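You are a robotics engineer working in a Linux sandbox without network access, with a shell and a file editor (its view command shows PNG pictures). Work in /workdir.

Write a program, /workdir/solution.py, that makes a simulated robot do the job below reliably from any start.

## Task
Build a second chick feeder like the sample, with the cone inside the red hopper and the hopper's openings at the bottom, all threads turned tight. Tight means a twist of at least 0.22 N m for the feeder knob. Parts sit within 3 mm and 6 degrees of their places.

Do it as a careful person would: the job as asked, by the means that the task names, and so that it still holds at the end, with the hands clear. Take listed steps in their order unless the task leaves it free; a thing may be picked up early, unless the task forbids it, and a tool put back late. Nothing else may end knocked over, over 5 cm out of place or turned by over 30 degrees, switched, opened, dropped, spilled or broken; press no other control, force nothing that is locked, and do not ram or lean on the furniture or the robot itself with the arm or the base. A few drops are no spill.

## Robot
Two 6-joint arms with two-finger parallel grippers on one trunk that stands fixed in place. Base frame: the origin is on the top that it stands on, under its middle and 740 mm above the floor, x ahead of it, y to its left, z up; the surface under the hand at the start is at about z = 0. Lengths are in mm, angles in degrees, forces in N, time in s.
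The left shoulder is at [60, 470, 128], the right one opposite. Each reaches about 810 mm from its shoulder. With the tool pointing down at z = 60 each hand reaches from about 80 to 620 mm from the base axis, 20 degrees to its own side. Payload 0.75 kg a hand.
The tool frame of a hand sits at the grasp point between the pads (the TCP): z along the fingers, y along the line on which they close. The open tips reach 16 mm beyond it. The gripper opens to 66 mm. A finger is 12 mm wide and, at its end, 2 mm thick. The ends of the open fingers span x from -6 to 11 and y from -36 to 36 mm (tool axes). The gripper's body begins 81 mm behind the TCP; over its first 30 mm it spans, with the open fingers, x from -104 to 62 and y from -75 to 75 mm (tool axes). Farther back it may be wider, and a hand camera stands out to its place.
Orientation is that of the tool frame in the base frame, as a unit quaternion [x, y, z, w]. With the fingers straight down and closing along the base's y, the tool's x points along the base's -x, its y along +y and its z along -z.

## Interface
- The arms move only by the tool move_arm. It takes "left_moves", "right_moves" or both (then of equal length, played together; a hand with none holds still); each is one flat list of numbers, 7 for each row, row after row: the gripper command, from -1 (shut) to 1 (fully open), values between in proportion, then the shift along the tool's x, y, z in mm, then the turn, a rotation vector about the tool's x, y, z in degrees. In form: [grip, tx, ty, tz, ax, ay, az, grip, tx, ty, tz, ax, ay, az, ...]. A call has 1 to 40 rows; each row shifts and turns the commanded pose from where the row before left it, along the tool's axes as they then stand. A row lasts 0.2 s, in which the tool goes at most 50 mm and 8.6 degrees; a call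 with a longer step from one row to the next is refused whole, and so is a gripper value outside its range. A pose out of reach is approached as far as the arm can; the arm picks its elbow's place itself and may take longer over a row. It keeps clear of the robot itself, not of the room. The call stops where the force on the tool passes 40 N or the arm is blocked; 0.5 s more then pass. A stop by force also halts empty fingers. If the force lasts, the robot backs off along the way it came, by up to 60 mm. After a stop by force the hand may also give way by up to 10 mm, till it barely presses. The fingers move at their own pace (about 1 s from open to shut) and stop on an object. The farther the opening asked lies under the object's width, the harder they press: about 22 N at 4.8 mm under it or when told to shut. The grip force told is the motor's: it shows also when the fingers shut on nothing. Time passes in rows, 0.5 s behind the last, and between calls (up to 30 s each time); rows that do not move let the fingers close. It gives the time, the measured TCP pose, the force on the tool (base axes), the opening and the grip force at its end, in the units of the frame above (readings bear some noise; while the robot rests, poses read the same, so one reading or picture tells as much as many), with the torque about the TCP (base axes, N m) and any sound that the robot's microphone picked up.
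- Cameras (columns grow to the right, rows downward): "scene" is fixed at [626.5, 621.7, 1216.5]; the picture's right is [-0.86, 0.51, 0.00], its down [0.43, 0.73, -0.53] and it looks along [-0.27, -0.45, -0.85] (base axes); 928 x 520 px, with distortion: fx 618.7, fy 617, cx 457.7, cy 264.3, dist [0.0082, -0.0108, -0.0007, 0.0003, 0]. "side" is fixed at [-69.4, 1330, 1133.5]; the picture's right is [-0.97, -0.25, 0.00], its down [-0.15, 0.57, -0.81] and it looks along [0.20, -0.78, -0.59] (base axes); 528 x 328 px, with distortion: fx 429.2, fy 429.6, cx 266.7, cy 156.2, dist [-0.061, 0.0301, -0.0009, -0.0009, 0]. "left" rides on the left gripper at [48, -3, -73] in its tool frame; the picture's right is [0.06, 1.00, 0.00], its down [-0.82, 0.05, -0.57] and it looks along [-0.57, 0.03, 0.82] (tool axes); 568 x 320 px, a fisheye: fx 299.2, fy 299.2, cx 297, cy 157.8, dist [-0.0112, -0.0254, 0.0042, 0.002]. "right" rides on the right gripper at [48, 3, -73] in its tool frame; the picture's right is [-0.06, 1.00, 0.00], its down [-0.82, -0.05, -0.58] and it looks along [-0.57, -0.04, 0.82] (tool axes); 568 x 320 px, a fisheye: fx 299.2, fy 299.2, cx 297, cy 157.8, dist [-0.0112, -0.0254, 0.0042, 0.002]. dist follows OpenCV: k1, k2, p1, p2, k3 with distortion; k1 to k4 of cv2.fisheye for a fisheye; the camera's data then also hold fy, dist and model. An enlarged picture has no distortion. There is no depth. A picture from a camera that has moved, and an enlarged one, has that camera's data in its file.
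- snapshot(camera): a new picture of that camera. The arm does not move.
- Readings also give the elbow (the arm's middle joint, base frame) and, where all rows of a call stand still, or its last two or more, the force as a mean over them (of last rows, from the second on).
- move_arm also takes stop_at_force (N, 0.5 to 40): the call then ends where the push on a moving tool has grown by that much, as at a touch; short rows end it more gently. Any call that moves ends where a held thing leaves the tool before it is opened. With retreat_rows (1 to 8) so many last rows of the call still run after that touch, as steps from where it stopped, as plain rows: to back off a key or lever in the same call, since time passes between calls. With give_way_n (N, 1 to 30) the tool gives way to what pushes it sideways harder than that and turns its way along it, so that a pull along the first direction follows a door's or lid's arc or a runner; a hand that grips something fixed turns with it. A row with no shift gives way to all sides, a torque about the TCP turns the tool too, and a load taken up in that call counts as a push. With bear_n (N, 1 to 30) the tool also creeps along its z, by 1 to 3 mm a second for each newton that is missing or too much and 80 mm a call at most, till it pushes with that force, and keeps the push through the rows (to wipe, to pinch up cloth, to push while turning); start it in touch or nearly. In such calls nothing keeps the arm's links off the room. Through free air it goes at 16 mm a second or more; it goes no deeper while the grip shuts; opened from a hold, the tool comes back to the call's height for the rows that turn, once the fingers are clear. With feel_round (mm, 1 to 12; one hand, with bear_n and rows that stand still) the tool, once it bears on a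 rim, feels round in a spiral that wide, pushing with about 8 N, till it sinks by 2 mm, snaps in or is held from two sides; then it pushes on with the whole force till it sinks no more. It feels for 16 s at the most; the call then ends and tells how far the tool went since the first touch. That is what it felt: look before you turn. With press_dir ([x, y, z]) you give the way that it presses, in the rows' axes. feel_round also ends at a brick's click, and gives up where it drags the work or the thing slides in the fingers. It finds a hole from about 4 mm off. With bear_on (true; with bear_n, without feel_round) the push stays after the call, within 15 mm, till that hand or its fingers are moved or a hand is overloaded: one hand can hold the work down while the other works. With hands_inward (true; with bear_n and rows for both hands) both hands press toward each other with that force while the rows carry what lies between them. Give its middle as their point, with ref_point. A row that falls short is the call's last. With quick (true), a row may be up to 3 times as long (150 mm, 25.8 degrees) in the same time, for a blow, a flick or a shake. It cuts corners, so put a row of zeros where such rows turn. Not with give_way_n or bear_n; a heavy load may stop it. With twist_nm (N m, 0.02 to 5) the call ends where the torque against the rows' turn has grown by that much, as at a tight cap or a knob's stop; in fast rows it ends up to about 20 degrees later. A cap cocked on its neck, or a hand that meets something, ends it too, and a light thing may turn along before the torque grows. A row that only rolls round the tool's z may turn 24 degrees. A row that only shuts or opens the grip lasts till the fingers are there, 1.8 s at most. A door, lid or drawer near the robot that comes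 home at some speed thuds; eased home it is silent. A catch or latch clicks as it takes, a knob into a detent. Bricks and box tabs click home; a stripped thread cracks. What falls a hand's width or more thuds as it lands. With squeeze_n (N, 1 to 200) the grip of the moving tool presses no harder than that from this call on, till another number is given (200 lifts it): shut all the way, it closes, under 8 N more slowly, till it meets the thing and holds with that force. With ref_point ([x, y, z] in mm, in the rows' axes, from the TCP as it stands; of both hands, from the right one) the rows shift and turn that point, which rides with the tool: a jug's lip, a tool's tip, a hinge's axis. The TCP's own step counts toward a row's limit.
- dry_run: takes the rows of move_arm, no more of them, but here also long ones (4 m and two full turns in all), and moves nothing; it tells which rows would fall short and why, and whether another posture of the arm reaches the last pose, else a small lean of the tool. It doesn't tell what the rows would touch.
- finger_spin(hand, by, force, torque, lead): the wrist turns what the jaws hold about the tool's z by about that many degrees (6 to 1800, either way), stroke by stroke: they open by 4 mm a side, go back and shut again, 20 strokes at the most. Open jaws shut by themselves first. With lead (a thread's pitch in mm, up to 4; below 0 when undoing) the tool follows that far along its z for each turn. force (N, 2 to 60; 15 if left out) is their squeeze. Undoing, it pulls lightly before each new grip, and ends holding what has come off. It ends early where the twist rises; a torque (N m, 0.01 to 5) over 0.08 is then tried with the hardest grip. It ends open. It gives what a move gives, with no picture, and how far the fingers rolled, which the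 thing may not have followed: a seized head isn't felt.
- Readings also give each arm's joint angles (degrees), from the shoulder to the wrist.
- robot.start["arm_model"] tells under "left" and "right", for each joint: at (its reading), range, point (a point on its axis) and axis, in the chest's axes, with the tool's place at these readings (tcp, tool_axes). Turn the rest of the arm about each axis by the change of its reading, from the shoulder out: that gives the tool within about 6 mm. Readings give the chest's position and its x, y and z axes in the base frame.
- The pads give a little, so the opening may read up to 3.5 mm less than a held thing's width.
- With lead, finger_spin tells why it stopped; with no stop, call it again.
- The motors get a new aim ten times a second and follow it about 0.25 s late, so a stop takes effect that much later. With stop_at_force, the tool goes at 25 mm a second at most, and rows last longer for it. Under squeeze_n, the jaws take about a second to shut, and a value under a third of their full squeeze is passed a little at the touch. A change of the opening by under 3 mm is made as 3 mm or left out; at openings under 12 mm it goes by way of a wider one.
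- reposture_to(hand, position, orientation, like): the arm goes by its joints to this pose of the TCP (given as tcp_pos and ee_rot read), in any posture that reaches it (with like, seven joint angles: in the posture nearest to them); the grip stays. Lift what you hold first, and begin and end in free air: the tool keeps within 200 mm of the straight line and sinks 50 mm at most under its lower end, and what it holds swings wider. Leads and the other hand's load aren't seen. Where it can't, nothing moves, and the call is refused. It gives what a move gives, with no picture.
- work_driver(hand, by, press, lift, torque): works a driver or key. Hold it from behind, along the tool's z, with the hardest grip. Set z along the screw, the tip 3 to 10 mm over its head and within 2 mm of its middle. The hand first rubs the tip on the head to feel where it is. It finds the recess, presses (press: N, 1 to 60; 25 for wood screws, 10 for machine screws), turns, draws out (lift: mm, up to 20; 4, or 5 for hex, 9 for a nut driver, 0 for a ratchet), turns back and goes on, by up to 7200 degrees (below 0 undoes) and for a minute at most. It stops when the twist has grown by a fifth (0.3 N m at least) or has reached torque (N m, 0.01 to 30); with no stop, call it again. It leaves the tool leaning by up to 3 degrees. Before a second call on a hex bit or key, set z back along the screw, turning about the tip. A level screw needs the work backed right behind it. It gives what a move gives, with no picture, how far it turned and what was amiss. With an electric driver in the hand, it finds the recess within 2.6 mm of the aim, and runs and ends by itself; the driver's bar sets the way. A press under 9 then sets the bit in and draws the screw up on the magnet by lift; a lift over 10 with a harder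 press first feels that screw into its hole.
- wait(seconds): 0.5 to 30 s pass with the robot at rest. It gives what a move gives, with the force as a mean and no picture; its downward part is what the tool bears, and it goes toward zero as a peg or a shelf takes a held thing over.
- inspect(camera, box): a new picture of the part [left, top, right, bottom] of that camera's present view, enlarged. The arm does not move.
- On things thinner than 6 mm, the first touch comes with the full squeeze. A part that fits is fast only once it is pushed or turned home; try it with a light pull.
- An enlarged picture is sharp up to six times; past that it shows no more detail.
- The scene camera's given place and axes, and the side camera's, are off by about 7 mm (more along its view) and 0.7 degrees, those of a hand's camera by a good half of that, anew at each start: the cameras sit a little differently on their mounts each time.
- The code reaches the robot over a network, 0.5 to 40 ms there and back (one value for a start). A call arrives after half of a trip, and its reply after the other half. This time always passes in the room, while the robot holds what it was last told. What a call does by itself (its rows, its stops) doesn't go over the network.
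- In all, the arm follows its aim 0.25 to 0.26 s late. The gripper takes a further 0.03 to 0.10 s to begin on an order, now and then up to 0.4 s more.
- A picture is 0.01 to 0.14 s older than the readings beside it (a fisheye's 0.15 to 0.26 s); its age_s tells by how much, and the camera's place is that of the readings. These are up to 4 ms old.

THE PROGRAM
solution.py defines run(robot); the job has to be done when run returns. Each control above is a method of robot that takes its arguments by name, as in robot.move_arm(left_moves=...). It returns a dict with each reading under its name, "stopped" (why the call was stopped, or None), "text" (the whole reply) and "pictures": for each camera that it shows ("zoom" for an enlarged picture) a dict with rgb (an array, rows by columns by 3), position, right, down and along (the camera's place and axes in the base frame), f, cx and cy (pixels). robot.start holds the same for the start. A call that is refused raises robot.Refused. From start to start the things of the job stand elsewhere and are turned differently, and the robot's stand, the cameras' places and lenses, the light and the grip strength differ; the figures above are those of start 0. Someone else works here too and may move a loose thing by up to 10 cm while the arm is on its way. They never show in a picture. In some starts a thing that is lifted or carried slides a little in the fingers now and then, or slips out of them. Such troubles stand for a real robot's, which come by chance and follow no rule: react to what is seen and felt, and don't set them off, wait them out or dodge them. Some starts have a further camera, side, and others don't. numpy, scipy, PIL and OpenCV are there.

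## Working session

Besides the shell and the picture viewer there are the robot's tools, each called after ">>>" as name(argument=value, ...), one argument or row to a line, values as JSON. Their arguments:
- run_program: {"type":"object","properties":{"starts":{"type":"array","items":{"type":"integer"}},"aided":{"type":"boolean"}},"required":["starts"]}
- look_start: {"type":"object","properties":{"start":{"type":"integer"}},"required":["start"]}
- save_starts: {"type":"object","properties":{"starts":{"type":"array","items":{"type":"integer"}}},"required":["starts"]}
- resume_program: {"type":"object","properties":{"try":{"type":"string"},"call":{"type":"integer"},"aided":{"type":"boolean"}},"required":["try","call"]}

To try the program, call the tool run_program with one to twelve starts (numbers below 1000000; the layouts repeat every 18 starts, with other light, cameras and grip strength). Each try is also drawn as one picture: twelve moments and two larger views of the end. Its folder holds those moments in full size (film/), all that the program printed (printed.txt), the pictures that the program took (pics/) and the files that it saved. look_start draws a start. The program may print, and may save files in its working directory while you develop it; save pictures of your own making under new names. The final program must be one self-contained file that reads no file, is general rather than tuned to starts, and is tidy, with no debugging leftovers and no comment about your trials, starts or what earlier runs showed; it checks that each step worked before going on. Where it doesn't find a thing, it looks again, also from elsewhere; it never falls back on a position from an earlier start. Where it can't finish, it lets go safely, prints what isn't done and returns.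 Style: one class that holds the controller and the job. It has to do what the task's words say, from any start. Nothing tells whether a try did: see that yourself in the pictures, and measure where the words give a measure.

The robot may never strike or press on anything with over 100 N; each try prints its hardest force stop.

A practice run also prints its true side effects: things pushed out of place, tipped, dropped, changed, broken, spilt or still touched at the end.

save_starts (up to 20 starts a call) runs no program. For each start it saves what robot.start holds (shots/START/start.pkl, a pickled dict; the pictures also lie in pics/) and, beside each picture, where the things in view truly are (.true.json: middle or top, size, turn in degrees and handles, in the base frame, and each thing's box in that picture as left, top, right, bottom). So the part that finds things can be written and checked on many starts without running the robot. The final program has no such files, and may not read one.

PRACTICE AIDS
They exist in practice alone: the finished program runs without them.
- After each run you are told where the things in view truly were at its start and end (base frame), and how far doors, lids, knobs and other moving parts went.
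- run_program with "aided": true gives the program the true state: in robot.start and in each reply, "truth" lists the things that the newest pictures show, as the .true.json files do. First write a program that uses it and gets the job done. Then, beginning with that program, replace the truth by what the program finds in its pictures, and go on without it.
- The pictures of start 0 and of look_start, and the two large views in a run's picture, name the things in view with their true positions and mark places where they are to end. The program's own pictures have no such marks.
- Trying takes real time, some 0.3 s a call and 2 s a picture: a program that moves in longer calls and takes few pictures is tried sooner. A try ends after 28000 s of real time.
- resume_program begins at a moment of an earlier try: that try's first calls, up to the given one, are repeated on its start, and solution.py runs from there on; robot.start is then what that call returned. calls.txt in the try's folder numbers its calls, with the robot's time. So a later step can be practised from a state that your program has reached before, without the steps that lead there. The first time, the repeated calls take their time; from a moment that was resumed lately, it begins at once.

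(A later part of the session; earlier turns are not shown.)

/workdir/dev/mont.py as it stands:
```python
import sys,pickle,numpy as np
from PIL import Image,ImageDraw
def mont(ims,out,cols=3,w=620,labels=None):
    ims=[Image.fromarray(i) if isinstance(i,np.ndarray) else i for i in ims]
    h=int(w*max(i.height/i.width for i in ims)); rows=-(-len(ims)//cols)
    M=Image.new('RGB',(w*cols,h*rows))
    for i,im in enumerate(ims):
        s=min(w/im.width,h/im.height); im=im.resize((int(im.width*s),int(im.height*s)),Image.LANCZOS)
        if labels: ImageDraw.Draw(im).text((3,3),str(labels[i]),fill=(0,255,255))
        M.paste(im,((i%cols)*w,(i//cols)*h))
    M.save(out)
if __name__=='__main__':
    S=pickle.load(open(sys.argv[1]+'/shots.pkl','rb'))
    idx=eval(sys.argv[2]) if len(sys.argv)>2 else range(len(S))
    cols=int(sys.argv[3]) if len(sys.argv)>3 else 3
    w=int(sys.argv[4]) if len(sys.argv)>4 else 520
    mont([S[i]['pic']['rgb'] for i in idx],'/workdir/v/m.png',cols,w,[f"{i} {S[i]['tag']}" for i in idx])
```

```bash
cd /workdir && sed -n 115,160p src/b_vision.py; tail -15 src/c_motion.py; cat dev/build.py; cat dev/x3.py; ls dev runs
```

```text
        reach = (-b + sign * np.sqrt(np.maximum(square, 0))) / np.where(np.abs(a) < 1e-9, 1e-9, a)
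        share = (z + reach * dz - low[:, 1]) / rise[:, 1]
        hidden |= ((square > 1e-3) & (reach > margin) & (reach < span) & (share >= 0) & (share <= 1)).any(1)
    return hidden


def outline(part, eye, step):
    """Points and tangents on the rims and side contours of a part, as seen from the eye."""
    circles = [(0, 0, *part.profile[i, ::-1]) for i in part.rims]
    circles += [(x, y, *part.sockets) for x, y in SOCKETS] if part.sockets else []
    points, tangents = [], []
    for x, y, z, radius in circles:
        count = int(np.clip(2 * np.pi * radius / step, 8, 160))
        angle = (np.arange(count) + 0.37) * 2 * np.pi / count
        points.append(np.c_[x + radius * np.cos(angle), y + radius * np.sin(angle), z + 0 * angle])
        tangents.append(np.c_[-np.sin(angle), np.cos(angle), 0 * angle])
    for low, rise in zip(part.profile[:-1], np.diff(part.profile, axis=0)):
        if rise[1] < 2.4:
            continue
        cosine = (low[0] + rise[0] * (eye[2] - low[1]) / rise[1]) / max(length(eye[:2]), 1e-6)
        if abs(cosine) > 0.98:
            continue
        count = int(np.clip(length(rise) / step, 1, 40))
        radius, z = (low + rise * (np.arange(count)[:, None] + 0.5) / count).T
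        for angle in np.arctan2(eye[1], eye[0]) + np.arccos(cosine) * np.array([1, -1]):
            points.append(np.c_[radius * np.cos(angle), radius * np.sin(angle), z])
            along = np.array([rise[0] * np.cos(angle), rise[0] * np.sin(angle), rise[1]])
            tangents.append(np.tile(along / length(rise), (count, 1)))
    return np.vstack(points), np.vstack(tangents)


def edge_points(model, eye, step, screens=()):
    """Points and tangents on the model's edges that the eye can see, in the model's frame."""
    points, tangents = [], []
    for name, pose in model.pieces:
        if SOLIDS[name].rims:
            on_part, along = outline(SOLIDS[name], carry(invert(pose), eye), step)
            points.append(carry(pose, on_part))
            tangents.append(along @ pose[:3, :3].T)
    for start, end in np.array(model.lines, float):
        count = int(length(end - start) / step) + 1
        points.append(start + (end - start) * (np.arange(count)[:, None] + 0.5) / count)
        tangents.append(np.tile((end - start) / length(end - start), (count, 1)))
    points, tangents = np.vstack(points), np.vstack(tangents)
    for name, pose in model.pieces + list(screens):
        back = invert(pose)
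    def shift_aim(self, hand, shift):
        arm = self.arms[hand]
        aim, shares = forward(arm.shoulder, arm.aim), np.linspace(0, 1, int(length(shift) / 3.5) + 2)[1:]
        return self.send(hand, [backward(arm.shoulder, moved(aim, share * shift)) for share in shares])

    def roll(self, hand, angle, **options):
        """Turns the last joint alone to that angle."""
        aim = self.arms[hand].aim
        angles = np.linspace(aim[5], angle, int(abs(angle - aim[5]) / 58) + 2)[1:]
        return self.send(hand, [np.r_[aim[:5], angle] for angle in angles], **options)

    def set_opening(self, hand, opening, **options):
        self.arms[hand].opening = float(np.clip(opening, 0, OPEN))
        self.send(hand, [self.arms[hand].aim], **options)

"""usage: build.py final | build.py EXPERIMENT.py [state.pkl]"""
import sys,glob,base64,re
src=''.join(open(f).read() for f in sorted(glob.glob('/workdir/src/*.py')))
open('/workdir/dev/lib.py','w').write(src)
if sys.argv[1]=='final': out=src
else:
    state=base64.b64encode(open(sys.argv[2],'rb').read()).decode() if len(sys.argv)>2 else ''
    call0=int(re.findall(r'state_(\d+)',sys.argv[2])[0]) if state else 0
    out=src+f'\nSTATE={state!r}\nCALL0={call0}\n'+open('/workdir/dev/trace.py').read()+open('/workdir/dev/'+sys.argv[1]).read()+open('/workdir/dev/tail.py').read()
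compile(out,'solution.py','exec'); open('/workdir/solution.py','w').write(out)
TRACE=('search','calibrate','install','tighten','mate','plan','pick','pick_fallen','put_aside','restage','put_down','advance','seat','find','look_at_seat','look_at_rack','find_fallen','is_seated','watch','regrip','twist_home')
def instrument():
    f=FeederBuilder.roll
    def g(self,hand,angle,**k):
        r=f(self,hand,angle,**k)
        if self.arms[hand].held and self.arms[hand].held.name=='knob' and self.width(hand)<36: log('     roll',round(angle),'z',self.tool(hand)[2,3],'M',self.reading[hand+'_moment'][2],'F',self.push(hand),'w',self.width(hand))
        return r
    FeederBuilder.roll=g
def experiment(b):
    instrument()
    b.build()
dev:
L
build.py
d2.py
d3.py
d4.py
dims.py
e1.py
e2.py
e3.py
e4.py
e5.py
e6.py
ed.py
f1.py
fits.py
k1.py
kin.py
lib.py
mini.py
mk9.py
mont.py
off.py
p1.py
p2.py
pk.py
s1.py
s2.py
src_028
src_037
stat.py
tail.py
trace.py
v1.py
v2.py
v3.py
v4.py
vis.py
x1.py
x10.py
x2.py
x3.py
x4.py
x5.py
x6.py
x7.py
x8.py
x9.py

runs:
002_start1
003_start10
004_start4
005_start4
006_start4
007_start14
007_start16
007_start22
008_start14
008_start16
009_start14
009_start35
010_start18
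010_start19
010_start31
010_start33
011_start22
011_start33
012_start32
013_start18
013_start32
014_start32
015_start32
016_start32
017_start32
018_start32
019_start32
020_start32
021_start32
022_start32
023_start32
024_start32
025_start32
026_start32
027_start32
028_start36
028_start37
028_start38
028_start39
028_start40
028_start41
028_start42
028_start43
028_start44
028_start45
028_start46
028_start47
030_start37
030_start41
030_start48
030_start49
031_start37
032_start37
033_start37
034_start37
036_start49
037_start38
037_start47
037_start50
037_start51
037_start52
037_start53
037_start66
037_start67
```

```bash
cd /workdir && cat dev/trace.py dev/tail.py dev/x9.py dev/x10.py dev/fits.py dev/off.py dev/ed.py dev/v1.py; ls runs/037_start52 | head -30; grep -n "knob" runs/037_start52/log.txt | tail -60
```

```text
TRACE=('search','calibrate','install','tighten','mate','plan','pick','restage','put_down','lower','press','line_up','recover','verify')

# ===== development only
import pickle, time, traceback, base64, sys
np.set_printoptions(suppress=True, precision=2, linewidth=220)
LOG = open('log.txt', 'w')
T0 = time.time()
def log(*a):
    print(*[round(float(x), 2) if isinstance(x, (float, np.floating)) else x for x in a], file=LOG, flush=True)
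def P(T): return f"{T[:3,3].round(1)} yaw {yaw_of(T):.1f} lean {lean_of(T):.1f}"
_fit = fit; NPIC = [0]; LAST = [None]
QUIET = [0]
def fit(view, model, guess, doubt, span=0.0, turns=(0,)):
    r = _fit(view, model, guess, doubt, span, turns)
    if QUIET[0]: return r
    name = '+'.join(sorted({n for n, _ in model.pieces})) or 'fingers'
    im = np.clip(view.image * 255, 0, 255).astype(np.uint8); im[view.blind > 0] = im[view.blind > 0] * 0.75 + (0, 0, 30)
    pts, px, ways = trace(view, r.pose, *visible_edges(view, model, r.pose))
    for p in px: cv2.circle(im, (int(p[0] * 16), int(p[1] * 16)), 14, (0, 255, 0), -1, cv2.LINE_AA, 4)
    NPIC[0] += 1; cv2.putText(im, f'{NPIC[0]} {name} {r.score:.2f}', (4, 22), 0, 0.7, (0, 255, 255), 2)
    cv2.imwrite(f'fit{NPIC[0]:03d}.jpg', im[..., ::-1], [cv2.IMWRITE_JPEG_QUALITY, 88])
    log(f'   fit{NPIC[0]}', name, f'{r.score:.2f} n{len(px)}', P(r.pose), 'd', (carry(r.pose, model.middle) - carry(guess, model.middle)).round(1))
    return r
_anyhow = spot_anyhow
def spot_anyhow(view, name, places, ok):
    QUIET[0] = 1; t = time.process_time(); r = _anyhow(view, name, places, ok); QUIET[0] = 0
    im = np.clip(view.image * 255, 0, 255).astype(np.uint8)
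    NPIC[0] += 1; pickle.dump(({**view.__dict__, 'image': im.copy(), 'slopes': {}, 'tints': {}}, name, places), open(f'view{NPIC[0]:03d}.pkl', 'wb'))
    for k, f in list(enumerate(r[:4]))[::-1]:
        for p in trace(view, f, *visible_edges(view, part_model(name), f, 3))[1]: cv2.circle(im, (int(p[0]), int(p[1])), 0, [(0, 255, 0), (255, 255, 0), (255, 0, 0), (255, 0, 255)][k], -1)
    cv2.putText(im, f'{NPIC[0]} {name} ', (4, 22), 0, 0.7, (0, 255, 255), 2)
    cv2.imwrite(f'fit{NPIC[0]:03d}.jpg', im[..., ::-1], [cv2.IMWRITE_JPEG_QUALITY, 92])
    log(f'   anyhow{NPIC[0]}', name, f'{time.process_time() - t:.0f}s', *[f'{carry(f, part_model(name).middle).round(0)}' for f in r[:4]])
    return r
class Spy:
    def __init__(s, robot): s.r = robot; s.n = 0; s.start = robot.start; s.Refused = robot.Refused; s.truth = robot.start.get('truth', [])
    def __getattr__(s, k):
        def call(**a):
            s.n += 1; o = getattr(s.r, k)(**a)
            if o.get('truth'): s.truth = o['truth']
            if o.get('stopped'): log('   STOPPED', k, o['stopped'])
            for line in o['text'].split('\n'):
                if any(w in line.lower() for w in ('sound', 'heard', 'click', 'thud', 'crack', 'short')): log('   TEXT', s.n, line[:200])
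            if k in ('finger_spin',): log('   SPIN', a, [l for l in o['text'].split('\n') if not l.startswith(('left_', 'right_', 'chest', 'truth'))][:6])
            return o
        return call
def traced(cls, name):
    f = getattr(cls, name)
    def g(self, *a, **k):
        show = lambda x: (x[:3,3].round(0) if isinstance(x, np.ndarray) and x.shape == (4, 4) else x if isinstance(x, (str, int, float, list)) and len(str(x)) < 80 else '')
        log(f'[{self.robot.n} t{self.reading["clock"]:.0f}]', name, *[show(x) for x in a])
        if name in SAVE: save(self, name)
        try: r = f(self, *a, **k)
        except (Setback, RuntimeError) as e: log('   RAISED', name, e); raise
        if name in ('advance', 'pick', 'seat', 'regrip'): state(self, a[0], f'-> {r if r is None else round(r,1)}')
        elif name == 'plan' and r: log('   ->', r.hand, 'tilt', 180 - lean_of(r.grip), 'aside', r.grip[1, 3], 'short', r.short, 'merit', r.merit, 'head', r.heading)
        elif name in ('find_fallen', 'find_standing') and r: log('   ->', name, round(r.score, 2), P(r.pose))
        elif isinstance(r, (bool, np.bool_, float)) and not (r is True or r is np.True_): log('   ->', name, r)
        return r
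    setattr(cls, name, g)
def state(b, h, tag=''):
    a = b.arms[h]; log('   ', tag, 'tool', b.tool(h)[:3, 3].round(1), 'F', np.array(b.reading[h + '_ft_force']), 'w', b.width(h), *(['part', P(b.tool(h) @ a.held.pose)] if a.held else []))
def save(self, tag):
    state = {k: v for k, v in self.__dict__.items() if k not in ('robot', 'reading')}
    state['lenses'] = {c: {**l, 'rgb': l['rgb'].shape} for c, l in self.lenses.items()}
    pickle.dump(state, open(f'state_{self.robot.n + CALL0}.pkl', 'wb'))
SAVE = ('install', 'tighten', 'mate', 'find', 'pick_fallen')
for n in TRACE:
    if hasattr(FeederBuilder, n): traced(FeederBuilder, n)
def report(b):
    for h, a in b.arms.items(): log(h, 'offsets', a.offsets, 'mount', (a.mount[:3, 3] - a.given_mount[:3, 3]))
    for n, T in b.things.items(): log(n, P(T))
def run(robot):
    spy = Spy(robot)
    if STATE:
        b = FeederBuilder.__new__(FeederBuilder); b.__dict__.update(pickle.loads(base64.b64decode(STATE))); b.robot = spy
        b.lenses = {c: {**l, 'rgb': np.zeros(l['rgb'], np.uint8)} for c, l in b.lenses.items()}
        b.__dict__.setdefault('surveyed', True); b.__dict__.setdefault('last_places', {}); b.slots = [list(map(int, s)) for s in b.slots]
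        b.reading = robot.start if 'left_tcp_pos' in robot.start else robot.wait(seconds=0.5)
        for a in b.arms.values():
            if a.seen_mount is a.given_mount: a.seen_mount = a.given_mount.copy()
    else: b = FeederBuilder(spy)
    try: experiment(b)
    except Exception:
        log(traceback.format_exc()); print(traceback.format_exc()[-400:])
    report(b); save(b, 'end'); log('calls', spy.n, 'cpu', time.process_time(), 'wall', time.time() - T0)
TRACE=('search','calibrate','install','tighten','mate','plan','pick','pick_fallen','lay_handy','put_aside','restage','put_down','advance','seat','find','look_at_seat','look_at_rack','find_fallen','is_seated','watch','regrip','twist_home')
def instrument():
    f=FeederBuilder.roll
    def g(self,hand,angle,**k):
        r=f(self,hand,angle,**k)
        if self.arms[hand].held and self.arms[hand].held.name=='knob' and self.width(hand)<36: log('     roll',round(angle),'z',self.tool(hand)[2,3],'M',self.reading[hand+'_moment'][2],'F',self.push(hand),'w',self.width(hand))
        return r
    FeederBuilder.roll=g
PLANS={(310.8, 167.2): {}, (326.9, 131.2): {}, (394.8, 470.8): {}, (298.7, 188.9): {1: 12, 4: 48, 10: 30}, (380.9, 228.3): {0: 30, 3: 56, 9: 25}, (370.2, 192.0): {2: 30, 6: 40, 11: 25}, (288.1, 205.3): {5: 20, 8: 22}, (344.5, 236.4): {3: 44, 7: 52, 9: 8}}

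def torture(b, plan):
    f=FeederBuilder.send
    def g(self,hand,aims,**k):
        a=self.arms[hand]; i=len(self.fitted)
        if i in plan and a.held and not a.opening and a.held.name!='dish' and not a.held.seated:
            if plan[i]>=len(aims): plan[i]-=len(aims)+1
            else:
                f(self,hand,aims[:max(plan.pop(i),0)+1],**k)
                log('   DROP',a.held.name,P(self.tool(hand)@a.held.pose))
                self.set_opening(hand,min(GRIPS[a.held.name].width+10,66)); self.set_opening(hand,0)
                log('   NOT DROPPED'); return False
        return f(self,hand,aims,**k)
    FeederBuilder.send=g
    t=FeederBuilder.tour
    def tour(self,near=None):
        for n,h in enumerate(t(self,near)):
            if near is not None and n>=12: raise RuntimeError('lost')
            yield h
    FeederBuilder.tour=tour
    p=FeederBuilder.persist
    def persist(self,step,*a):
        try: r=p(self,step,*a)
        except RuntimeError: r=False
        if not r and a and a[0] in ('bar','cone'):
            log('   SKIP',a[0]); print('SKIP',a[0]); self.release()
            for arm in self.arms.values(): arm.held=None
            self.things.pop(a[0],None); return True
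        return r
    FeederBuilder.persist=persist
def experiment(b):
    instrument()
    key=min(PLANS,key=lambda k:length(np.subtract(k,b.robot.start['left_tcp_pos'][:2])))
    plan=dict(PLANS[key]) if not STATE else {}
    log('plan',plan); torture(b,plan)
    b.build()
TRACE=('search','calibrate','install','tighten','mate','plan','pick','pick_fallen','lay_handy','put_aside','restage','put_down','advance','seat','find','look_at_seat','look_at_rack','find_fallen','is_seated','watch','regrip','twist_home')
def instrument():
    f=FeederBuilder.roll
    def g(self,hand,angle,**k):
        r=f(self,hand,angle,**k)
        if self.arms[hand].held and self.arms[hand].held.name=='knob' and self.width(hand)<36: log('     roll',round(angle),'z',self.tool(hand)[2,3],'M',self.reading[hand+'_moment'][2],'F',self.push(hand),'w',self.width(hand))
        return r
    FeederBuilder.roll=g
PLANS={(310.8, 167.2): {}, (326.9, 131.2): {}, (394.8, 470.8): {}, (298.7, 188.9): {1: 12, 4: 48, 10: 30}, (380.9, 228.3): {0: 30, 3: 56, 9: 25}, (370.2, 192.0): {2: 30, 6: 40, 11: 25}, (288.1, 205.3): {5: 20, 8: 22}, (344.5, 236.4): {3: 44, 7: 52, 9: 8}}

def torture(b, plan):
    f=FeederBuilder.send
    def g(self,hand,aims,**k):
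        a=self.arms[hand]; i=len(self.fitted)
        if i in plan and a.held and not a.opening and a.held.name!='dish' and not a.held.seated:
            if plan[i]>=len(aims): plan[i]-=len(aims)+1
            else:
                f(self,hand,aims[:max(plan.pop(i),0)+1],**k)
                log('   DROP',a.held.name,P(self.tool(hand)@a.held.pose))
                self.set_opening(hand,min(GRIPS[a.held.name].width+10,66)); self.set_opening(hand,0)
                log('   NOT DROPPED'); return False
        return f(self,hand,aims,**k)
    FeederBuilder.send=g
    t=FeederBuilder.tour
    def tour(self,near=None):
        for n,h in enumerate(t(self,near)):
            if near is not None and n>=12: raise RuntimeError('lost')
            yield h
    FeederBuilder.tour=tour
    p=FeederBuilder.persist
    def persist(self,step,*a):
        try: r=p(self,step,*a)
        except RuntimeError: r=False
        if not r and a and a[0] in ('bar','cone'):
            log('   SKIP',a[0]); print('SKIP',a[0]); self.release()
            for arm in self.arms.values(): arm.held=None
            self.things.pop(a[0],None); return True
        return r
    FeederBuilder.persist=persist
def experiment(b):
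    instrument()
    key=min(PLANS,key=lambda k:length(np.subtract(k,b.robot.start['left_tcp_pos'][:2])))
    plan=dict(PLANS[key]) if not STATE else {}
    log('plan',plan); torture(b,plan)
    b.build()

def experiment(b):
    instrument()
    name=ORDER[len(b.fitted)]
    log('result',b.persist(b.install,name,b.next_seat(name)))
import sys,glob; sys.path.insert(0,'/workdir/dev')
from mont import mont; from PIL import Image
d=glob.glob('/workdir/runs/'+sys.argv[1]+'*')[0]; idx=eval(sys.argv[2]); cols=int(sys.argv[3]) if len(sys.argv)>3 else 4; w=int(sys.argv[4]) if len(sys.argv)>4 else 400
mont([Image.open(f'{d}/fit{i:03d}.jpg') for i in idx],'/workdir/v/m.png',cols,w)
import sys,pickle; sys.path.insert(0,'/workdir/dev')
from lib import *
np.set_printoptions(suppress=True,precision=1,linewidth=200)
def load(p):
    b=FeederBuilder.__new__(FeederBuilder); b.__dict__.update(pickle.load(open(p,'rb')))
    b.reading={}
    for h,a in b.arms.items():
        T=forward(a.shoulder,a.aim-a.sag-a.sense*JOINT_PLAY)
        b.reading[h+'_tcp_pos']=T[:3,3]; b.reading[h+'_ee_rot']=Rotation.from_matrix(T[:3,:3]).as_quat(); b.reading[h+'_grip_width']=a.opening if not a.held else GRIPS[a.held.name].width-2
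    return b
import os; os.chdir('/workdir')
def sub(f,a,b):
    f='src/'+[x for x in os.listdir('src') if x.startswith(f)][0]
    s=open(f).read(); assert s.count(a)==1,(f,s.count(a),a); open(f,'w').write(s.replace(a,b))
def cut(f,start,end,new):
    f='src/'+[x for x in os.listdir('src') if x.startswith(f)][0]
    s=open(f).read(); assert s.count(start)==1,(s.count(start),start); a=s.index(start); b=s.index(end,a+1) if end else len(s); open(f,'w').write(s[:a]+new+s[b:])
from off import *
import time
from multiprocessing import Pool
J=[(37,86,39),(37,86,44),(37,102,52),(37,102,57),(37,216,76),(37,230,86),(37,241,92),(41,80,40),(41,162,62),(48,298,78),(48,311,88),(48,311,93),(48,311,101),(48,311,106),(48,311,110),(48,454,137),(49,136,50)]
def job(j):
    r,s,v=j; b=load(f'/workdir/runs/030_start{r}/state_{s}.pkl')
    d,name,places=pickle.load(open(f'/workdir/runs/030_start{r}/view{v:03d}.pkl','rb'))
    view=SimpleNamespace(**{**d,'tints':{}}); view.image=view.image.astype(np.float32)/255; t=time.process_time()
    out=''
    for places in (patches(b.bare(view),name),b.ledges()):
        places = places[in_sight(view, project(view, places)) & (np.abs(places[:, :2] - (320, 0)) < (380, 700)).all(1)]
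        res=spot_anyhow(view,name,places,b.is_possible); out+=f' | n{len(places)} {time.process_time()-t:.0f}s '+' '.join(f'{carry(f,part_model(name).middle).round(0)}' for f in res)
    return f'{j} {name} '+out
    return f'{j} {name} {time.process_time()-t:.0f}s '+' '.join(f'{carry(f,part_model(name).middle).round(0)}' for f in res[:5])
cv2.setNumThreads(1)
with Pool(2) as p:
    for l in p.map(job,J): print(l)
calls.txt
film
film.png
fit001.jpg
fit002.jpg
fit003.jpg
fit004.jpg
fit005.jpg
fit006.jpg
fit007.jpg
fit008.jpg
fit009.jpg
fit010.jpg
fit011.jpg
fit012.jpg
fit013.jpg
fit014.jpg
fit015.jpg
fit016.jpg
fit017.jpg
fit018.jpg
fit019.jpg
fit020.jpg
fit021.jpg
fit022.jpg
fit023.jpg
fit024.jpg
fit025.jpg
fit026.jpg
fit027.jpg
446:   anyhow180 knob 1s [566.  50.  15.] [250.   2.  17.] [595. -35.  15.]
447:   fit181 knob 0.41 n79 [559.3  59.6  15.7] yaw 134.0 lean 95.4 d [ 3.4 -1.6 -0.8]
448:   fit182 knob 0.54 n68 [223.3   4.6  13.5] yaw -166.0 lean 92.1 d [-11.    4.7  -4. ]
449:   fit183 knob 0.51 n104 [593.1 -49.8  27.2] yaw -120.7 lean 99.7 d [ 5.8 -1.9 10. ]
450:   anyhow184 knob 4s [243.  12.  36.]
451:   fit185 knob 0.31 n65 [232.2  29.7  29.5] yaw -75.1 lean 85.9 d [-5.6  3.3 -5.2]
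452:[704 t1142] find_fallen left  knob
453:   anyhow186 knob 1s [567.  49.  16.] [636. -68.  19.]
454:   fit187 knob 0.59 n89 [558.4  61.1  16.5] yaw 40.8 lean 90.3 d [ 0.4 -0.6  0.9]
455:   fit188 knob 0.52 n122 [576.   35.6  17.4] yaw -117.5 lean 87.2 d [-0.2 -0.2  1.7]
456:   fit189 knob 0.30 n86 [624.5 -61.8  17.1] yaw -76.3 lean 87.0 d [ 1.  -3.2 -0.7]
457:   anyhow190 knob 4s [77. 25. 36.]
458:   fit191 knob 0.32 n102 [93.7 25.2 24.8] yaw 167.9 lean 87.8 d [  2.9   7.3 -10.5]
459:[709 t1153] find_fallen left  knob
460:   anyhow192 knob 1s [255.  21.  20.] [49. 39. 15.]
461:   fit193 knob 0.34 n97 [271.2  28.2  20.4] yaw 55.0 lean 91.2 d [1.7 0.4 0.2]
462:   fit194 knob 0.42 n137 [68.9 48.4 21.2] yaw 150.1 lean 88.7 d [ 4.8 12.1  6.5]
463:   anyhow195 knob 6s [247.  28.  31.] [189.  53.  31.] [63. 25. 31.]
464:   fit196 knob 0.35 n85 [239.1  44.7  30.1] yaw 121.7 lean 94.1 d [ 0.2  3.6 -1.8]
465:   fit197 knob 0.29 n137 [197.3  43.7  31.5] yaw 140.4 lean 81.2 d [2.3 4.5 2.7]
466:   fit198 knob 0.27 n135 [76.9 35.3 30.3] yaw 34.0 lean 93.1 d [ 2.9  0.2 -1.3]
467:[716 t1167] find_fallen left  knob
468:   anyhow199 knob 0s [264.  27.  14.]
469:   fit200 knob 0.33 n99 [261.5  11.3  16.9] yaw 83.3 lean 86.5 d [ 2.  -0.8  3.5]
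470:   anyhow201 knob 4s
471:[720 t1178] find_fallen right  knob
472:   anyhow202 knob 0s
473:   anyhow203 knob 0s
474:[722 t1181] find_fallen right  knob
475:   anyhow204 knob 1s [ 615. -109.   18.]
476:   fit205 knob 0.26 n141 [ 631.5 -103.3   14.3] yaw 171.4 lean 82.4 d [ 1.4  5.9 -2.1]
477:   anyhow206 knob 2s [71. -5. 33.] [103. -34.  33.]
478:   fit207 knob 0.31 n57 [66.5 10.7 36.2] yaw 111.1 lean 96.6 d [2.5 1.4 1.7]
479:   fit208 knob 0.46 n53 [120.9 -28.8  36.9] yaw 9.0 lean 91.1 d [2.7 2.3 3.9]
480:[727 t1189] find_fallen right  knob
481:   anyhow209 knob 0s
482:   anyhow210 knob 5s [244. -41.  35.] [181. -31. 121.] [220. -49.  32.]
483:   fit211 knob 0.31 n108 [227.6 -38.   36.5] yaw -13.7 lean 88.3 d [-1.2 -1.8  2.4]
484:   fit212 knob 0.38 n78 [163.8 -33.6 127.3] yaw 169.8 lean 102.0 d [-5.9  8.1  2.9]
485:   fit213 knob 0.46 n51 [201.2 -39.6  33.6] yaw 153.6 lean 101.4 d [-5.8  1.4 -1.2]
486:[732 t1201] find_fallen right  knob
487:   anyhow214 knob 1s [296. -24.  19.]
488:   fit215 knob 0.21 n112 [293.2  -9.2  18.1] yaw -75.4 lean 86.4 d [ 0.4 -0.6  0.5]
489:   anyhow216 knob 0s
490:[736 t1207] find_fallen left  knob
491:   anyhow217 knob 1s [566.  48.  16.] [253. -13.  22.]
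492:   fit218 knob 0.41 n119 [553.5  55.1  15.3] yaw -24.5 lean 88.4 d [ 1.  -0.2 -0. ]
493:   fit219 knob 0.31 n154 [238.5 -12.6  25.3] yaw 166.2 lean 94.3 d [ 0.  -3.8  2.3]
494:   anyhow220 knob 4s [245. -12.  31.] [179.  46.  36.]
495:   fit221 knob 0.27 n133 [234.4   0.5  31.2] yaw 128.8 lean 91.0 d [0.2 1.5 0.3]
496:   fit222 knob 0.35 n99 [169.7  32.   36.1] yaw 63.5 lean 86.2 d [-0.4 -1.1  1.5]
497:   fit223 knob 0.35 n152 [566.9  47.4  -0.3] yaw 148.8 lean 0.0 d [ 1.5  1.  -0.3]
498:[743 t1216] find_fallen left  knob
499:   anyhow224 knob 1s [257.  -1.  18.] [244.  25.  17.] [-53.   6.  16.]
500:   fit225 knob 0.34 n107 [241.9  -4.2  18.1] yaw 13.2 lean 87.6 d [0.1 0.9 0.3]
501:   fit226 knob 0.32 n98 [220.8  21.1  16.3] yaw -153.2 lean 92.3 d [-11.3   5.8  -1.7]
502:   fit227 knob 0.32 n116 [-48.8  18.4  13.8] yaw -60.1 lean 89.3 d [ 0.3 -2.2 -2.1]
503:   anyhow228 knob 4s [251.  13.  30.] [ 41.  13. 113.]
504:   fit229 knob 0.40 n122 [236.2   9.7  34.7] yaw -175.1 lean 91.9 d [ 0.3 -0.2  3.8]
505:   fit230 knob 0.38 n152 [ 44.5  26.2 108.7] yaw 159.6 lean 91.7 d [ 0.2 -1.8 -4.6]
```

```bash
cd /workdir/dev && python3 fits.py 037_start52 "[172,177,181,187,188,218,223,186]" 4 420
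```

```text
(no output)
```

View /workdir/v/m.png

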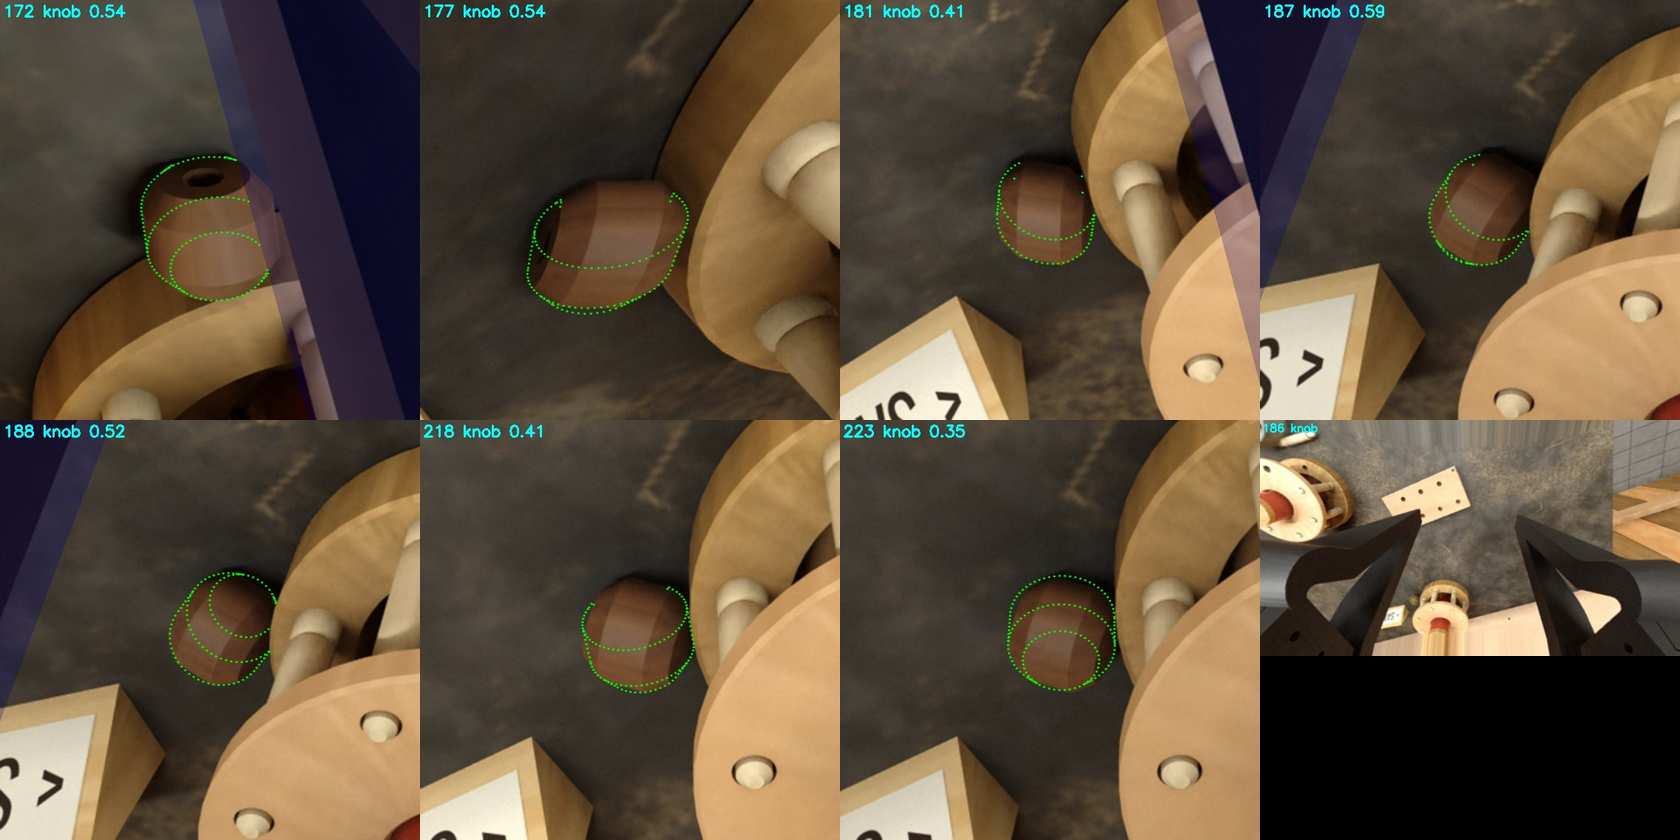

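```bash
cd /workdir && for r in 47 38 67; do echo == $r; sed -n '/twist_home/,$p' runs/037_start$r/log.txt | grep -v "fit[0-9]" | cut -c1-130 | awk '/roll/{printf "%s:z%s M%s F%s w%s | ",$2,$4,$6,$8,$10; next}{print "\n"$0}' | grep -v "^$" | head -24; done
```

```text
== 47
[726 t1146] twist_home left
[726 t1146] regrip left -60
[730 t1152] advance left [269.  50. 175.] 
    -> -0.8 tool [268.1  49.6 174.4] F [ 0.9 -1.5  1.3] w 53.5 part [266.9  49.5 149.8] yaw -5.4 lean 1.3
    -> None tool [268.1  49.7 174.4] F [-0.1 -0.1  0.9] w 31.0 part [269.3  49.6 149.2] yaw -5.3 lean 0.0
-57:z175.17 M0.22 F7.7 w31.0 | -54:z175.06 M0.27 F9.8 w31.0 | -51:z175.06 M0.3 F7.7 w31.0 | -48:z174.36 M0.28 F11.6 w31.4 | -45:z173.56 M0.33 F6.8 w31.7 | -42:z169.16 M0.25 F9.5 w32.0 | -39:z169.06 M0.29 F3.6 w32.3 | -36:z167.97 M0.21 F9.3 w32.3 | -39:z166.86 M-0.03 F11.8 w32.3 | 
   -> twist_home 0.3
[764 t1187] regrip left -150
[770 t1197] advance left [270.  49. 175.] 
    -> -0.6 tool [269.   48.9 174.7] F [ 2.5 -5.2  1.2] w 54.5 part [269.1  50.7 149.5] yaw 84.7 lean 1.5
    -> None tool [269.5  49.3 174.2] F [ 2.  -4.6  0.2] w 31.0 part [269.5  48.7 149.3] yaw 85.1 lean 0.0
   STOPPED move_arm stopped in row 3 (left hand): the torque grew by the amount asked; the commanded pose is now the measured one
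150:z174.21 M-0.23 F0.4 w31.0 | 
[776 t1204] twist_home left
[776 t1204] regrip left -60
[780 t1209] advance left [270.  49. 175.] 
    -> -0.9 tool [269.5  49.2 174.3] F [-1.3  1.9 -0.9] w 53.8 part [268.9  49.1 149.4] yaw -3.4 lean 0.1
    -> None tool [269.4  49.2 174.3] F [-0.6 -0.1  0.1] w 31.4 part [270.   48.7 149.2] yaw -3.8 lean 0.0
-46:z173.29 M0.31 F4.8 w31.0 | -43:z173.07 M0.32 F7.8 w31.0 | -40:z172.37 M0.25 F10.4 w31.4 | -37:z171.98 M0.32 F6.0 w31.7 | -34:z169.28 M0.26 F11.0 w32.0 | -31:z169.18 M0.31 F4.6 w32.3 | -28:z168.88 M0.3 F6.4 w32.3 | -25:z167.97 M0.27 F8.4 w32.3 | -28:z167.67 M0.02 F7.5 w32.3 | 
   -> twist_home 0.32
[816 t1245] regrip left -150
[822 t1256] advance left [272.  48. 175.] 
    -> 0.1 tool [271.8  48.6 175.3] F [ 1.5 -5.   1.2] w 54.5 part [272.2  49.3 150.3] yaw 86.5 lean 0.3
    -> None tool [272.2  49.2 174.2] F [ 0.3 -2.8 -0.4] w 32.7 part [271.6  48.4 149.2] yaw 86.1 lean 0.0
== 38
[669 t1047] twist_home left
[669 t1047] regrip left -60
[673 t1051] advance left [329.  55. 176.] 
    -> -1.8 tool [329.2  54.3 173.8] F [ 2.3 -2.5  1.3] w 53.6 part [329.2  54.8 149.1] yaw -3.4 lean 0.3
    -> None tool [329.1  54.5 173.8] F [ 1.1 -1.4  0.4] w 32.6 part [328.6  55.3 149.5] yaw -3.3 lean 0.0
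-46:z173.27 M0.15 F0.9 w30.7 | -43:z173.27 M0.18 F5.4 w30.7 | -40:z173.17 M0.19 F4.7 w30.7 | -37:z173.06 M0.15 F13.1 w30.5 | -34:z173.06 M0.22 F8.9 w30.5 | -31:z172.85 M0.27 F12.3 w30.5 | -28:z172.75 M0.28 F13.0 w30.5 | -25:z172.75 M0.38 F9.1 w30.7 | -22:z172.65 M0.39 F10.4 w30.7 | -19:z172.55 M0.45 F9.6 w30.7 | -16:z172.15 M0.5 F9.2 w30.7 | -19:z172.15 M0.07 F10.6 w30.7 | 
   -> twist_home 0.45
[713 t1092] is_seated left knob [  0.   0. 151.]
left offsets [ 1.05  0.04 -0.01 -0.61  0.28  8.04] mount [-5.46  2.34 -0.17]
right offsets [-1.76  0.13 -0.3   4.31  0.21 -0.93] mount [ 5.31 -2.05 -6.81]
dish [328.6  55.3   0.8] yaw 150.3 lean 0.5
rack [290.5 253.6   0. ] yaw -0.2 lean 0.5
sample [619.5 143.2  -1.9] yaw 125.6 lean 0.3
calls 715 cpu 38.24 wall 1677.23
== 67
[717 t1171] twist_home right
[717 t1171] regrip right -60
[721 t1177] advance right [ 136. -114.  175.] 
    -> -0.7 tool [ 137.8 -114.2  174.1] F [ 0.2 -1.1 -0.2] w 54.0 part [ 137.5 -114.6  149. ] yaw 139.1 lean 0.6
    -> None tool [ 137.7 -114.3  174.1] F [0.8 0.1 0.9] w 32.4 part [ 136.3 -114.2  148.8] yaw 139.1 lean 0.0
-35:z173.78 M0.05 F0.3 w30.8 | -32:z173.33 M0.17 F12.2 w30.8 | -29:z173.32 M0.26 F8.0 w30.8 | -26:z173.15 M0.28 F14.2 w30.8 | -23:z173.14 M0.28 F10.4 w30.8 | -20:z173.12 M0.33 F10.9 w30.8 | -17:z173.03 M0.41 F9.2 w30.8 | -14:z173.04 M0.45 F10.5 w30.8 | -17:z173.02 M0.0 F10.2 w30.8 | 
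   -> twist_home 0.41
[754 t1212] is_seated right knob [  0.   0. 151.]
left offsets [-0.26  0.47  0.63 -1.39 -1.8  -1.92] mount [ 2.89  1.83 -5.89]
right offsets [-0.28  0.23  0.38 -2.15  2.28 -0.98] mount [ 4.98  3.59 -1.96]
sample [566.9 -21.6  -3.9] yaw 124.9 lean 0.5
rack [236.   94.9  -0.3] yaw -0.9 lean 0.5
dish [ 136.3 -114.2    0.1] yaw 77.1 lean 0.2
calls 756 cpu 47.5 wall 1582.21
```

```bash
cd /workdir && for r in 037_start47 037_start51 037_start53 037_start66 028_start36 028_start39 028_start40 028_start42 028_start43 028_start44 028_start45 028_start46; do echo == $r; sed -n '/ tighten /,$p' runs/$r/log.txt | grep -E "roll|twist_home 0|STOPPED" | cut -c1-130 | awk '/roll/{printf "%s:z%.0f M%s w%s | ",$2,$4,$6,$10; next}/STOPPED/{printf "STOP ";next}{print $0}' | cut -c1-900; echo; done; grep -n -i "knob\|thread" runs/037_start47/printed.txt | head
```

```text
== 037_start47
150:z181 M0.0 w33.0 | 150:z180 M0.03 w31.0 | 150:z178 M0.03 w31.4 | 150:z180 M-0.01 w33.0 | 150:z178 M0.02 w31.0 | 150:z179 M-0.01 w32.0 | 150:z177 M0.06 w32.7 | 150:z175 M0.04 w31.0 | STOP 150:z174 M-0.06 w32.7 | -57:z175 M0.22 w31.0 | -54:z175 M0.27 w31.0 | -51:z175 M0.3 w31.0 | -48:z174 M0.28 w31.4 | -45:z174 M0.33 w31.7 | -42:z169 M0.25 w32.0 | -39:z169 M0.29 w32.3 | -36:z168 M0.21 w32.3 | -39:z167 M-0.03 w32.3 |    -> twist_home 0.3
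STOP 150:z174 M-0.23 w31.0 | -46:z173 M0.31 w31.0 | -43:z173 M0.32 w31.0 | -40:z172 M0.25 w31.4 | -37:z172 M0.32 w31.7 | -34:z169 M0.26 w32.0 | -31:z169 M0.31 w32.3 | -28:z169 M0.3 w32.3 | -25:z168 M0.27 w32.3 | -28:z168 M0.02 w32.3 |    -> twist_home 0.32
STOP 150:z175 M-0.09 w30.7 | -46:z174 M0.07 w31.0 | -43:z173 M0.17 w30.7 | -40:z173 M0.28 w30.7 | -37:z173 M0.39 w30.7 | -34:z173 M0.46 w31.0 | -31:z172 M0.34 w31.4 | -28:z172 M0.31 w31.7 | -25:z171 M0.29 w32.0 | -22:z170 M0.27 w32.3 | -19:z170 M0.32 w32.7 | -22:z170 M0.04 w32.3 |    -> twist_home 0.39

== 037_start51
150:z180 M0.04 w30.7 | 150:z181 M0.05 w32.5 | 150:z176 M0.02 w30.7 | 150:z178 M0.02 w32.1 | 150:z178 M0.04 w32.8 | 150:z178 M0.02 w31.1 | 150:z177 M0.07 w31.1 | 150:z176 M0.02 w32.8 | 150:z177 M0.01 w31.1 | STOP 150:z174 M-0.15 w30.9 | -46:z174 M0.23 w30.4 | -43:z173 M0.32 w30.4 | -40:z173 M0.36 w30.4 | -37:z173 M0.42 w30.4 | -34:z173 M0.41 w30.4 | -37:z173 M-0.01 w30.4 |    -> twist_home 0.41

== 037_start53
150:z182 M0.04 w31.2 | 150:z180 M-0.01 w32.4 | 150:z177 M0.02 w32.8 | 150:z174 M0.07 w30.4 | 150:z177 M0.05 w32.8 | 150:z177 M0.04 w32.4 | 150:z177 M0.02 w31.2 | 150:z175 M0.02 w32.8 | 150:z176 M0.02 w31.6 | STOP 150:z172 M-0.13 w30.8 | -57:z176 M0.29 w32.0 | -54:z176 M0.33 w31.6 | -51:z175 M0.33 w31.6 | -48:z175 M0.34 w31.6 | -45:z175 M0.37 w32.0 | -42:z175 M0.34 w32.4 | -39:z174 M0.31 w32.4 | -36:z174 M0.33 w32.4 | -33:z173 M0.05 w32.0 | -30:z173 M0.12 w31.6 | -27:z173 M0.17 w31.2 | -24:z172 M0.22 w31.2 | -21:z172 M0.24 w31.2 | -18:z171 M0.31 w31.2 | -15:z171 M0.43 w31.2 | -12:z171 M0.52 w31.2 | -15:z171 M0.09 w31.2 |    -> twist_home 0.43
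STOP 150:z174 M-0.19 w30.8 | -46:z174 M0.06 w31.2 | -43:z174 M0.2 w30.8 | -40:z174 M0.33 w31.2 | -37:z174 M0.45 w31.2 | -34:z174 M0.54 w31.2 | -37:z174 M0.13 w31.2 |    -> twist_home 0.45

== 037_start66
150:z181 M0.05 w30.8 | 150:z178 M0.0 w32.3 | 150:z176 M0.02 w32.5 | 150:z179 M0.04 w30.8 | 150:z179 M0.04 w32.6 | 150:z178 M0.06 w30.9 | 150:z175 M0.04 w30.7 | 150:z173 M0.02 w32.8 | 150:z176 M0.06 w30.9 | STOP 150:z175 M-0.1 w31.2 | -57:z171 M0.2 w30.5 | -54:z171 M0.24 w30.4 | -51:z171 M0.28 w30.4 | -48:z171 M0.32 w30.4 | -45:z171 M0.39 w30.4 | -42:z170 M0.44 w30.4 | -39:z170 M0.51 w30.4 | -42:z170 M0.07 w30.4 |    -> twist_home 0.44

== 028_start36
150:z181 M0.01 w30.9 | 150:z181 M0.07 w32.7 | 150:z178 M0.02 w30.6 | 150:z191 M0.04 w31.8 | 150:z178 M0.03 w32.7 | 150:z178 M0.07 w30.9 | 150:z176 M0.03 w30.9 | 150:z174 M0.04 w33.0 | STOP 150:z173 M-0.07 w30.6 | -24:z174 M0.13 w30.9 | -21:z174 M0.13 w30.6 | -18:z174 M0.18 w30.9 | -15:z174 M0.18 w30.9 | -12:z174 M0.22 w30.9 | -9:z174 M0.22 w30.9 | -6:z174 M0.32 w30.9 | -3:z174 M0.38 w30.9 | 0:z174 M0.42 w30.9 | 3:z174 M0.5 w30.9 | 0:z174 M0.06 w30.9 |    -> twist_home 0.42

== 028_start39
150:z180 M0.06 w30.6 | 150:z181 M0.06 w32.9 | 150:z180 M0.03 w31.3 | 150:z178 M0.03 w32.2 | 150:z176 M0.0 w32.7 | 150:z179 M0.04 w30.8 | 150:z177 M0.04 w31.3 | 150:z175 M0.05 w31.3 | STOP 150:z186 M-0.13 w32.9 | -35:z172 M0.18 w30.6 | -32:z172 M0.13 w30.6 | -29:z171 M0.23 w30.6 | -26:z171 M0.3 w30.6 | -23:z171 M0.32 w30.6 | -20:z171 M0.39 w30.6 | -17:z171 M0.46 w30.6 | -14:z171 M0.45 w30.6 | -17:z171 M0.12 w30.6 |    -> twist_home 0.45

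== 028_start40
150:z182 M0.03 w30.9 | 150:z179 M0.04 w32.5 | 150:z178 M0.05 w30.7 | 150:z178 M0.05 w30.9 | 150:z176 M0.02 w30.7 | 150:z176 M0.02 w32.5 | 150:z176 M0.02 w30.7 | 150:z175 M0.03 w30.7 | STOP 150:z172 M0.04 w32.5 | -57:z170 M0.05 w30.7 | -54:z170 M0.22 w30.4 | -51:z170 M0.28 w30.7 | -48:z169 M0.3 w30.7 | -45:z169 M0.34 w30.7 | -42:z169 M0.43 w30.7 | -39:z169 M0.42 w30.7 | -42:z169 M0.08 w30.7 |    -> twist_home 0.42

== 028_start42
150:z181 M0.01 w30.8 | 150:z178 M0.05 w32.2 | 150:z180 M0.03 w32.5 | 150:z179 M0.04 w31.1 | 150:z178 M-0.02 w30.8 | 150:z178 M0.06 w32.5 | 150:z176 M0.05 w30.8 | 150:z176 M0.04 w32.2 | 150:z176 M0.02 w32.5 | STOP 150:z174 M-0.09 w30.8 | -35:z174 M0.19 w30.8 | -32:z174 M0.19 w30.8 | -29:z173 M0.25 w30.8 | -26:z173 M0.26 w30.8 | -23:z173 M0.29 w30.8 | -20:z173 M0.39 w30.8 | -17:z173 M0.48 w30.8 | -14:z173 M0.5 w30.8 | -17:z173 M0.07 w30.8 |    -> twist_home 0.48

== 028_start43
150:z180 M0.05 w30.6 | 150:z180 M0.07 w30.6 | 150:z180 M0.04 w32.9 | 150:z177 M0.0 w30.6 | 150:z190 M0.04 w31.7 | 150:z176 M0.01 w32.7 | 150:z175 M0.01 w30.6 | STOP 150:z173 M0.09 w31.3 | -35:z173 M0.27 w30.6 | -32:z173 M0.25 w30.6 | -29:z172 M0.31 w30.6 | -26:z172 M0.39 w30.6 | -23:z172 M0.4 w30.6 | -20:z172 M0.44 w30.6 | -17:z172 M0.49 w30.6 | -20:z172 M0.12 w30.6 |    -> twist_home 0.44

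== 028_start44
150:z180 M0.02 w33.0 | 150:z182 M0.03 w30.9 | 150:z179 M0.07 w32.0 | 150:z177 M0.06 w32.8 | 150:z175 M0.07 w30.4 | 150:z176 M0.04 w32.2 | 150:z174 M0.08 w32.5 | 150:z176 M0.06 w30.9 | STOP 150:z173 M-0.18 w30.7 | -35:z173 M0.13 w30.7 | -32:z173 M0.26 w30.7 | -29:z173 M0.31 w30.7 | -26:z173 M0.38 w30.4 | -23:z173 M0.41 w30.4 | -20:z173 M0.47 w30.4 | -23:z173 M0.04 w30.4 |    -> twist_home 0.41

== 028_start45
150:z180 M0.01 w30.6 | 150:z181 M0.04 w32.8 | 150:z176 M0.03 w30.4 | 150:z179 M0.03 w32.3 | 150:z178 M0.03 w32.5 | 150:z177 M0.02 w30.8 | 150:z177 M0.05 w32.5 | 150:z176 M-0.04 w31.6 | 150:z176 M0.07 w31.1 | STOP 150:z175 M-0.18 w32.8 | -59:z172 M0.16 w30.6 | -56:z172 M0.21 w30.4 | -53:z172 M0.23 w30.4 | -50:z172 M0.24 w30.4 | -47:z172 M0.37 w30.4 | -44:z172 M0.41 w30.4 | -41:z172 M0.44 w30.4 | -44:z172 M0.01 w30.4 |    -> twist_home 0.41

== 028_start46
150:z180 M0.05 w30.6 | 150:z180 M0.02 w32.4 | 150:z179 M0.05 w30.6 | 150:z178 M0.02 w30.6 | 150:z178 M0.02 w32.7 | 150:z176 M0.01 w30.6 | 150:z176 M0.05 w30.9 | STOP 150:z174 M-0.1 w32.7 | -57:z172 M0.08 w30.6 | -54:z172 M0.09 w30.6 | -51:z172 M0.13 w30.6 | -48:z172 M0.15 w30.6 | -45:z172 M0.2 w30.6 | -42:z172 M0.23 w30.6 | -39:z172 M0.27 w30.6 | -36:z172 M0.31 w30.6 | -33:z172 M0.38 w30.6 | -30:z171 M0.4 w30.6 | -27:z171 M0.41 w30.6 | -24:z171 M0.47 w30.6 | -27:z171 M0.09 w30.6 |    -> twist_home 0.41

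2:The feeder is built and its knob is tight.
```

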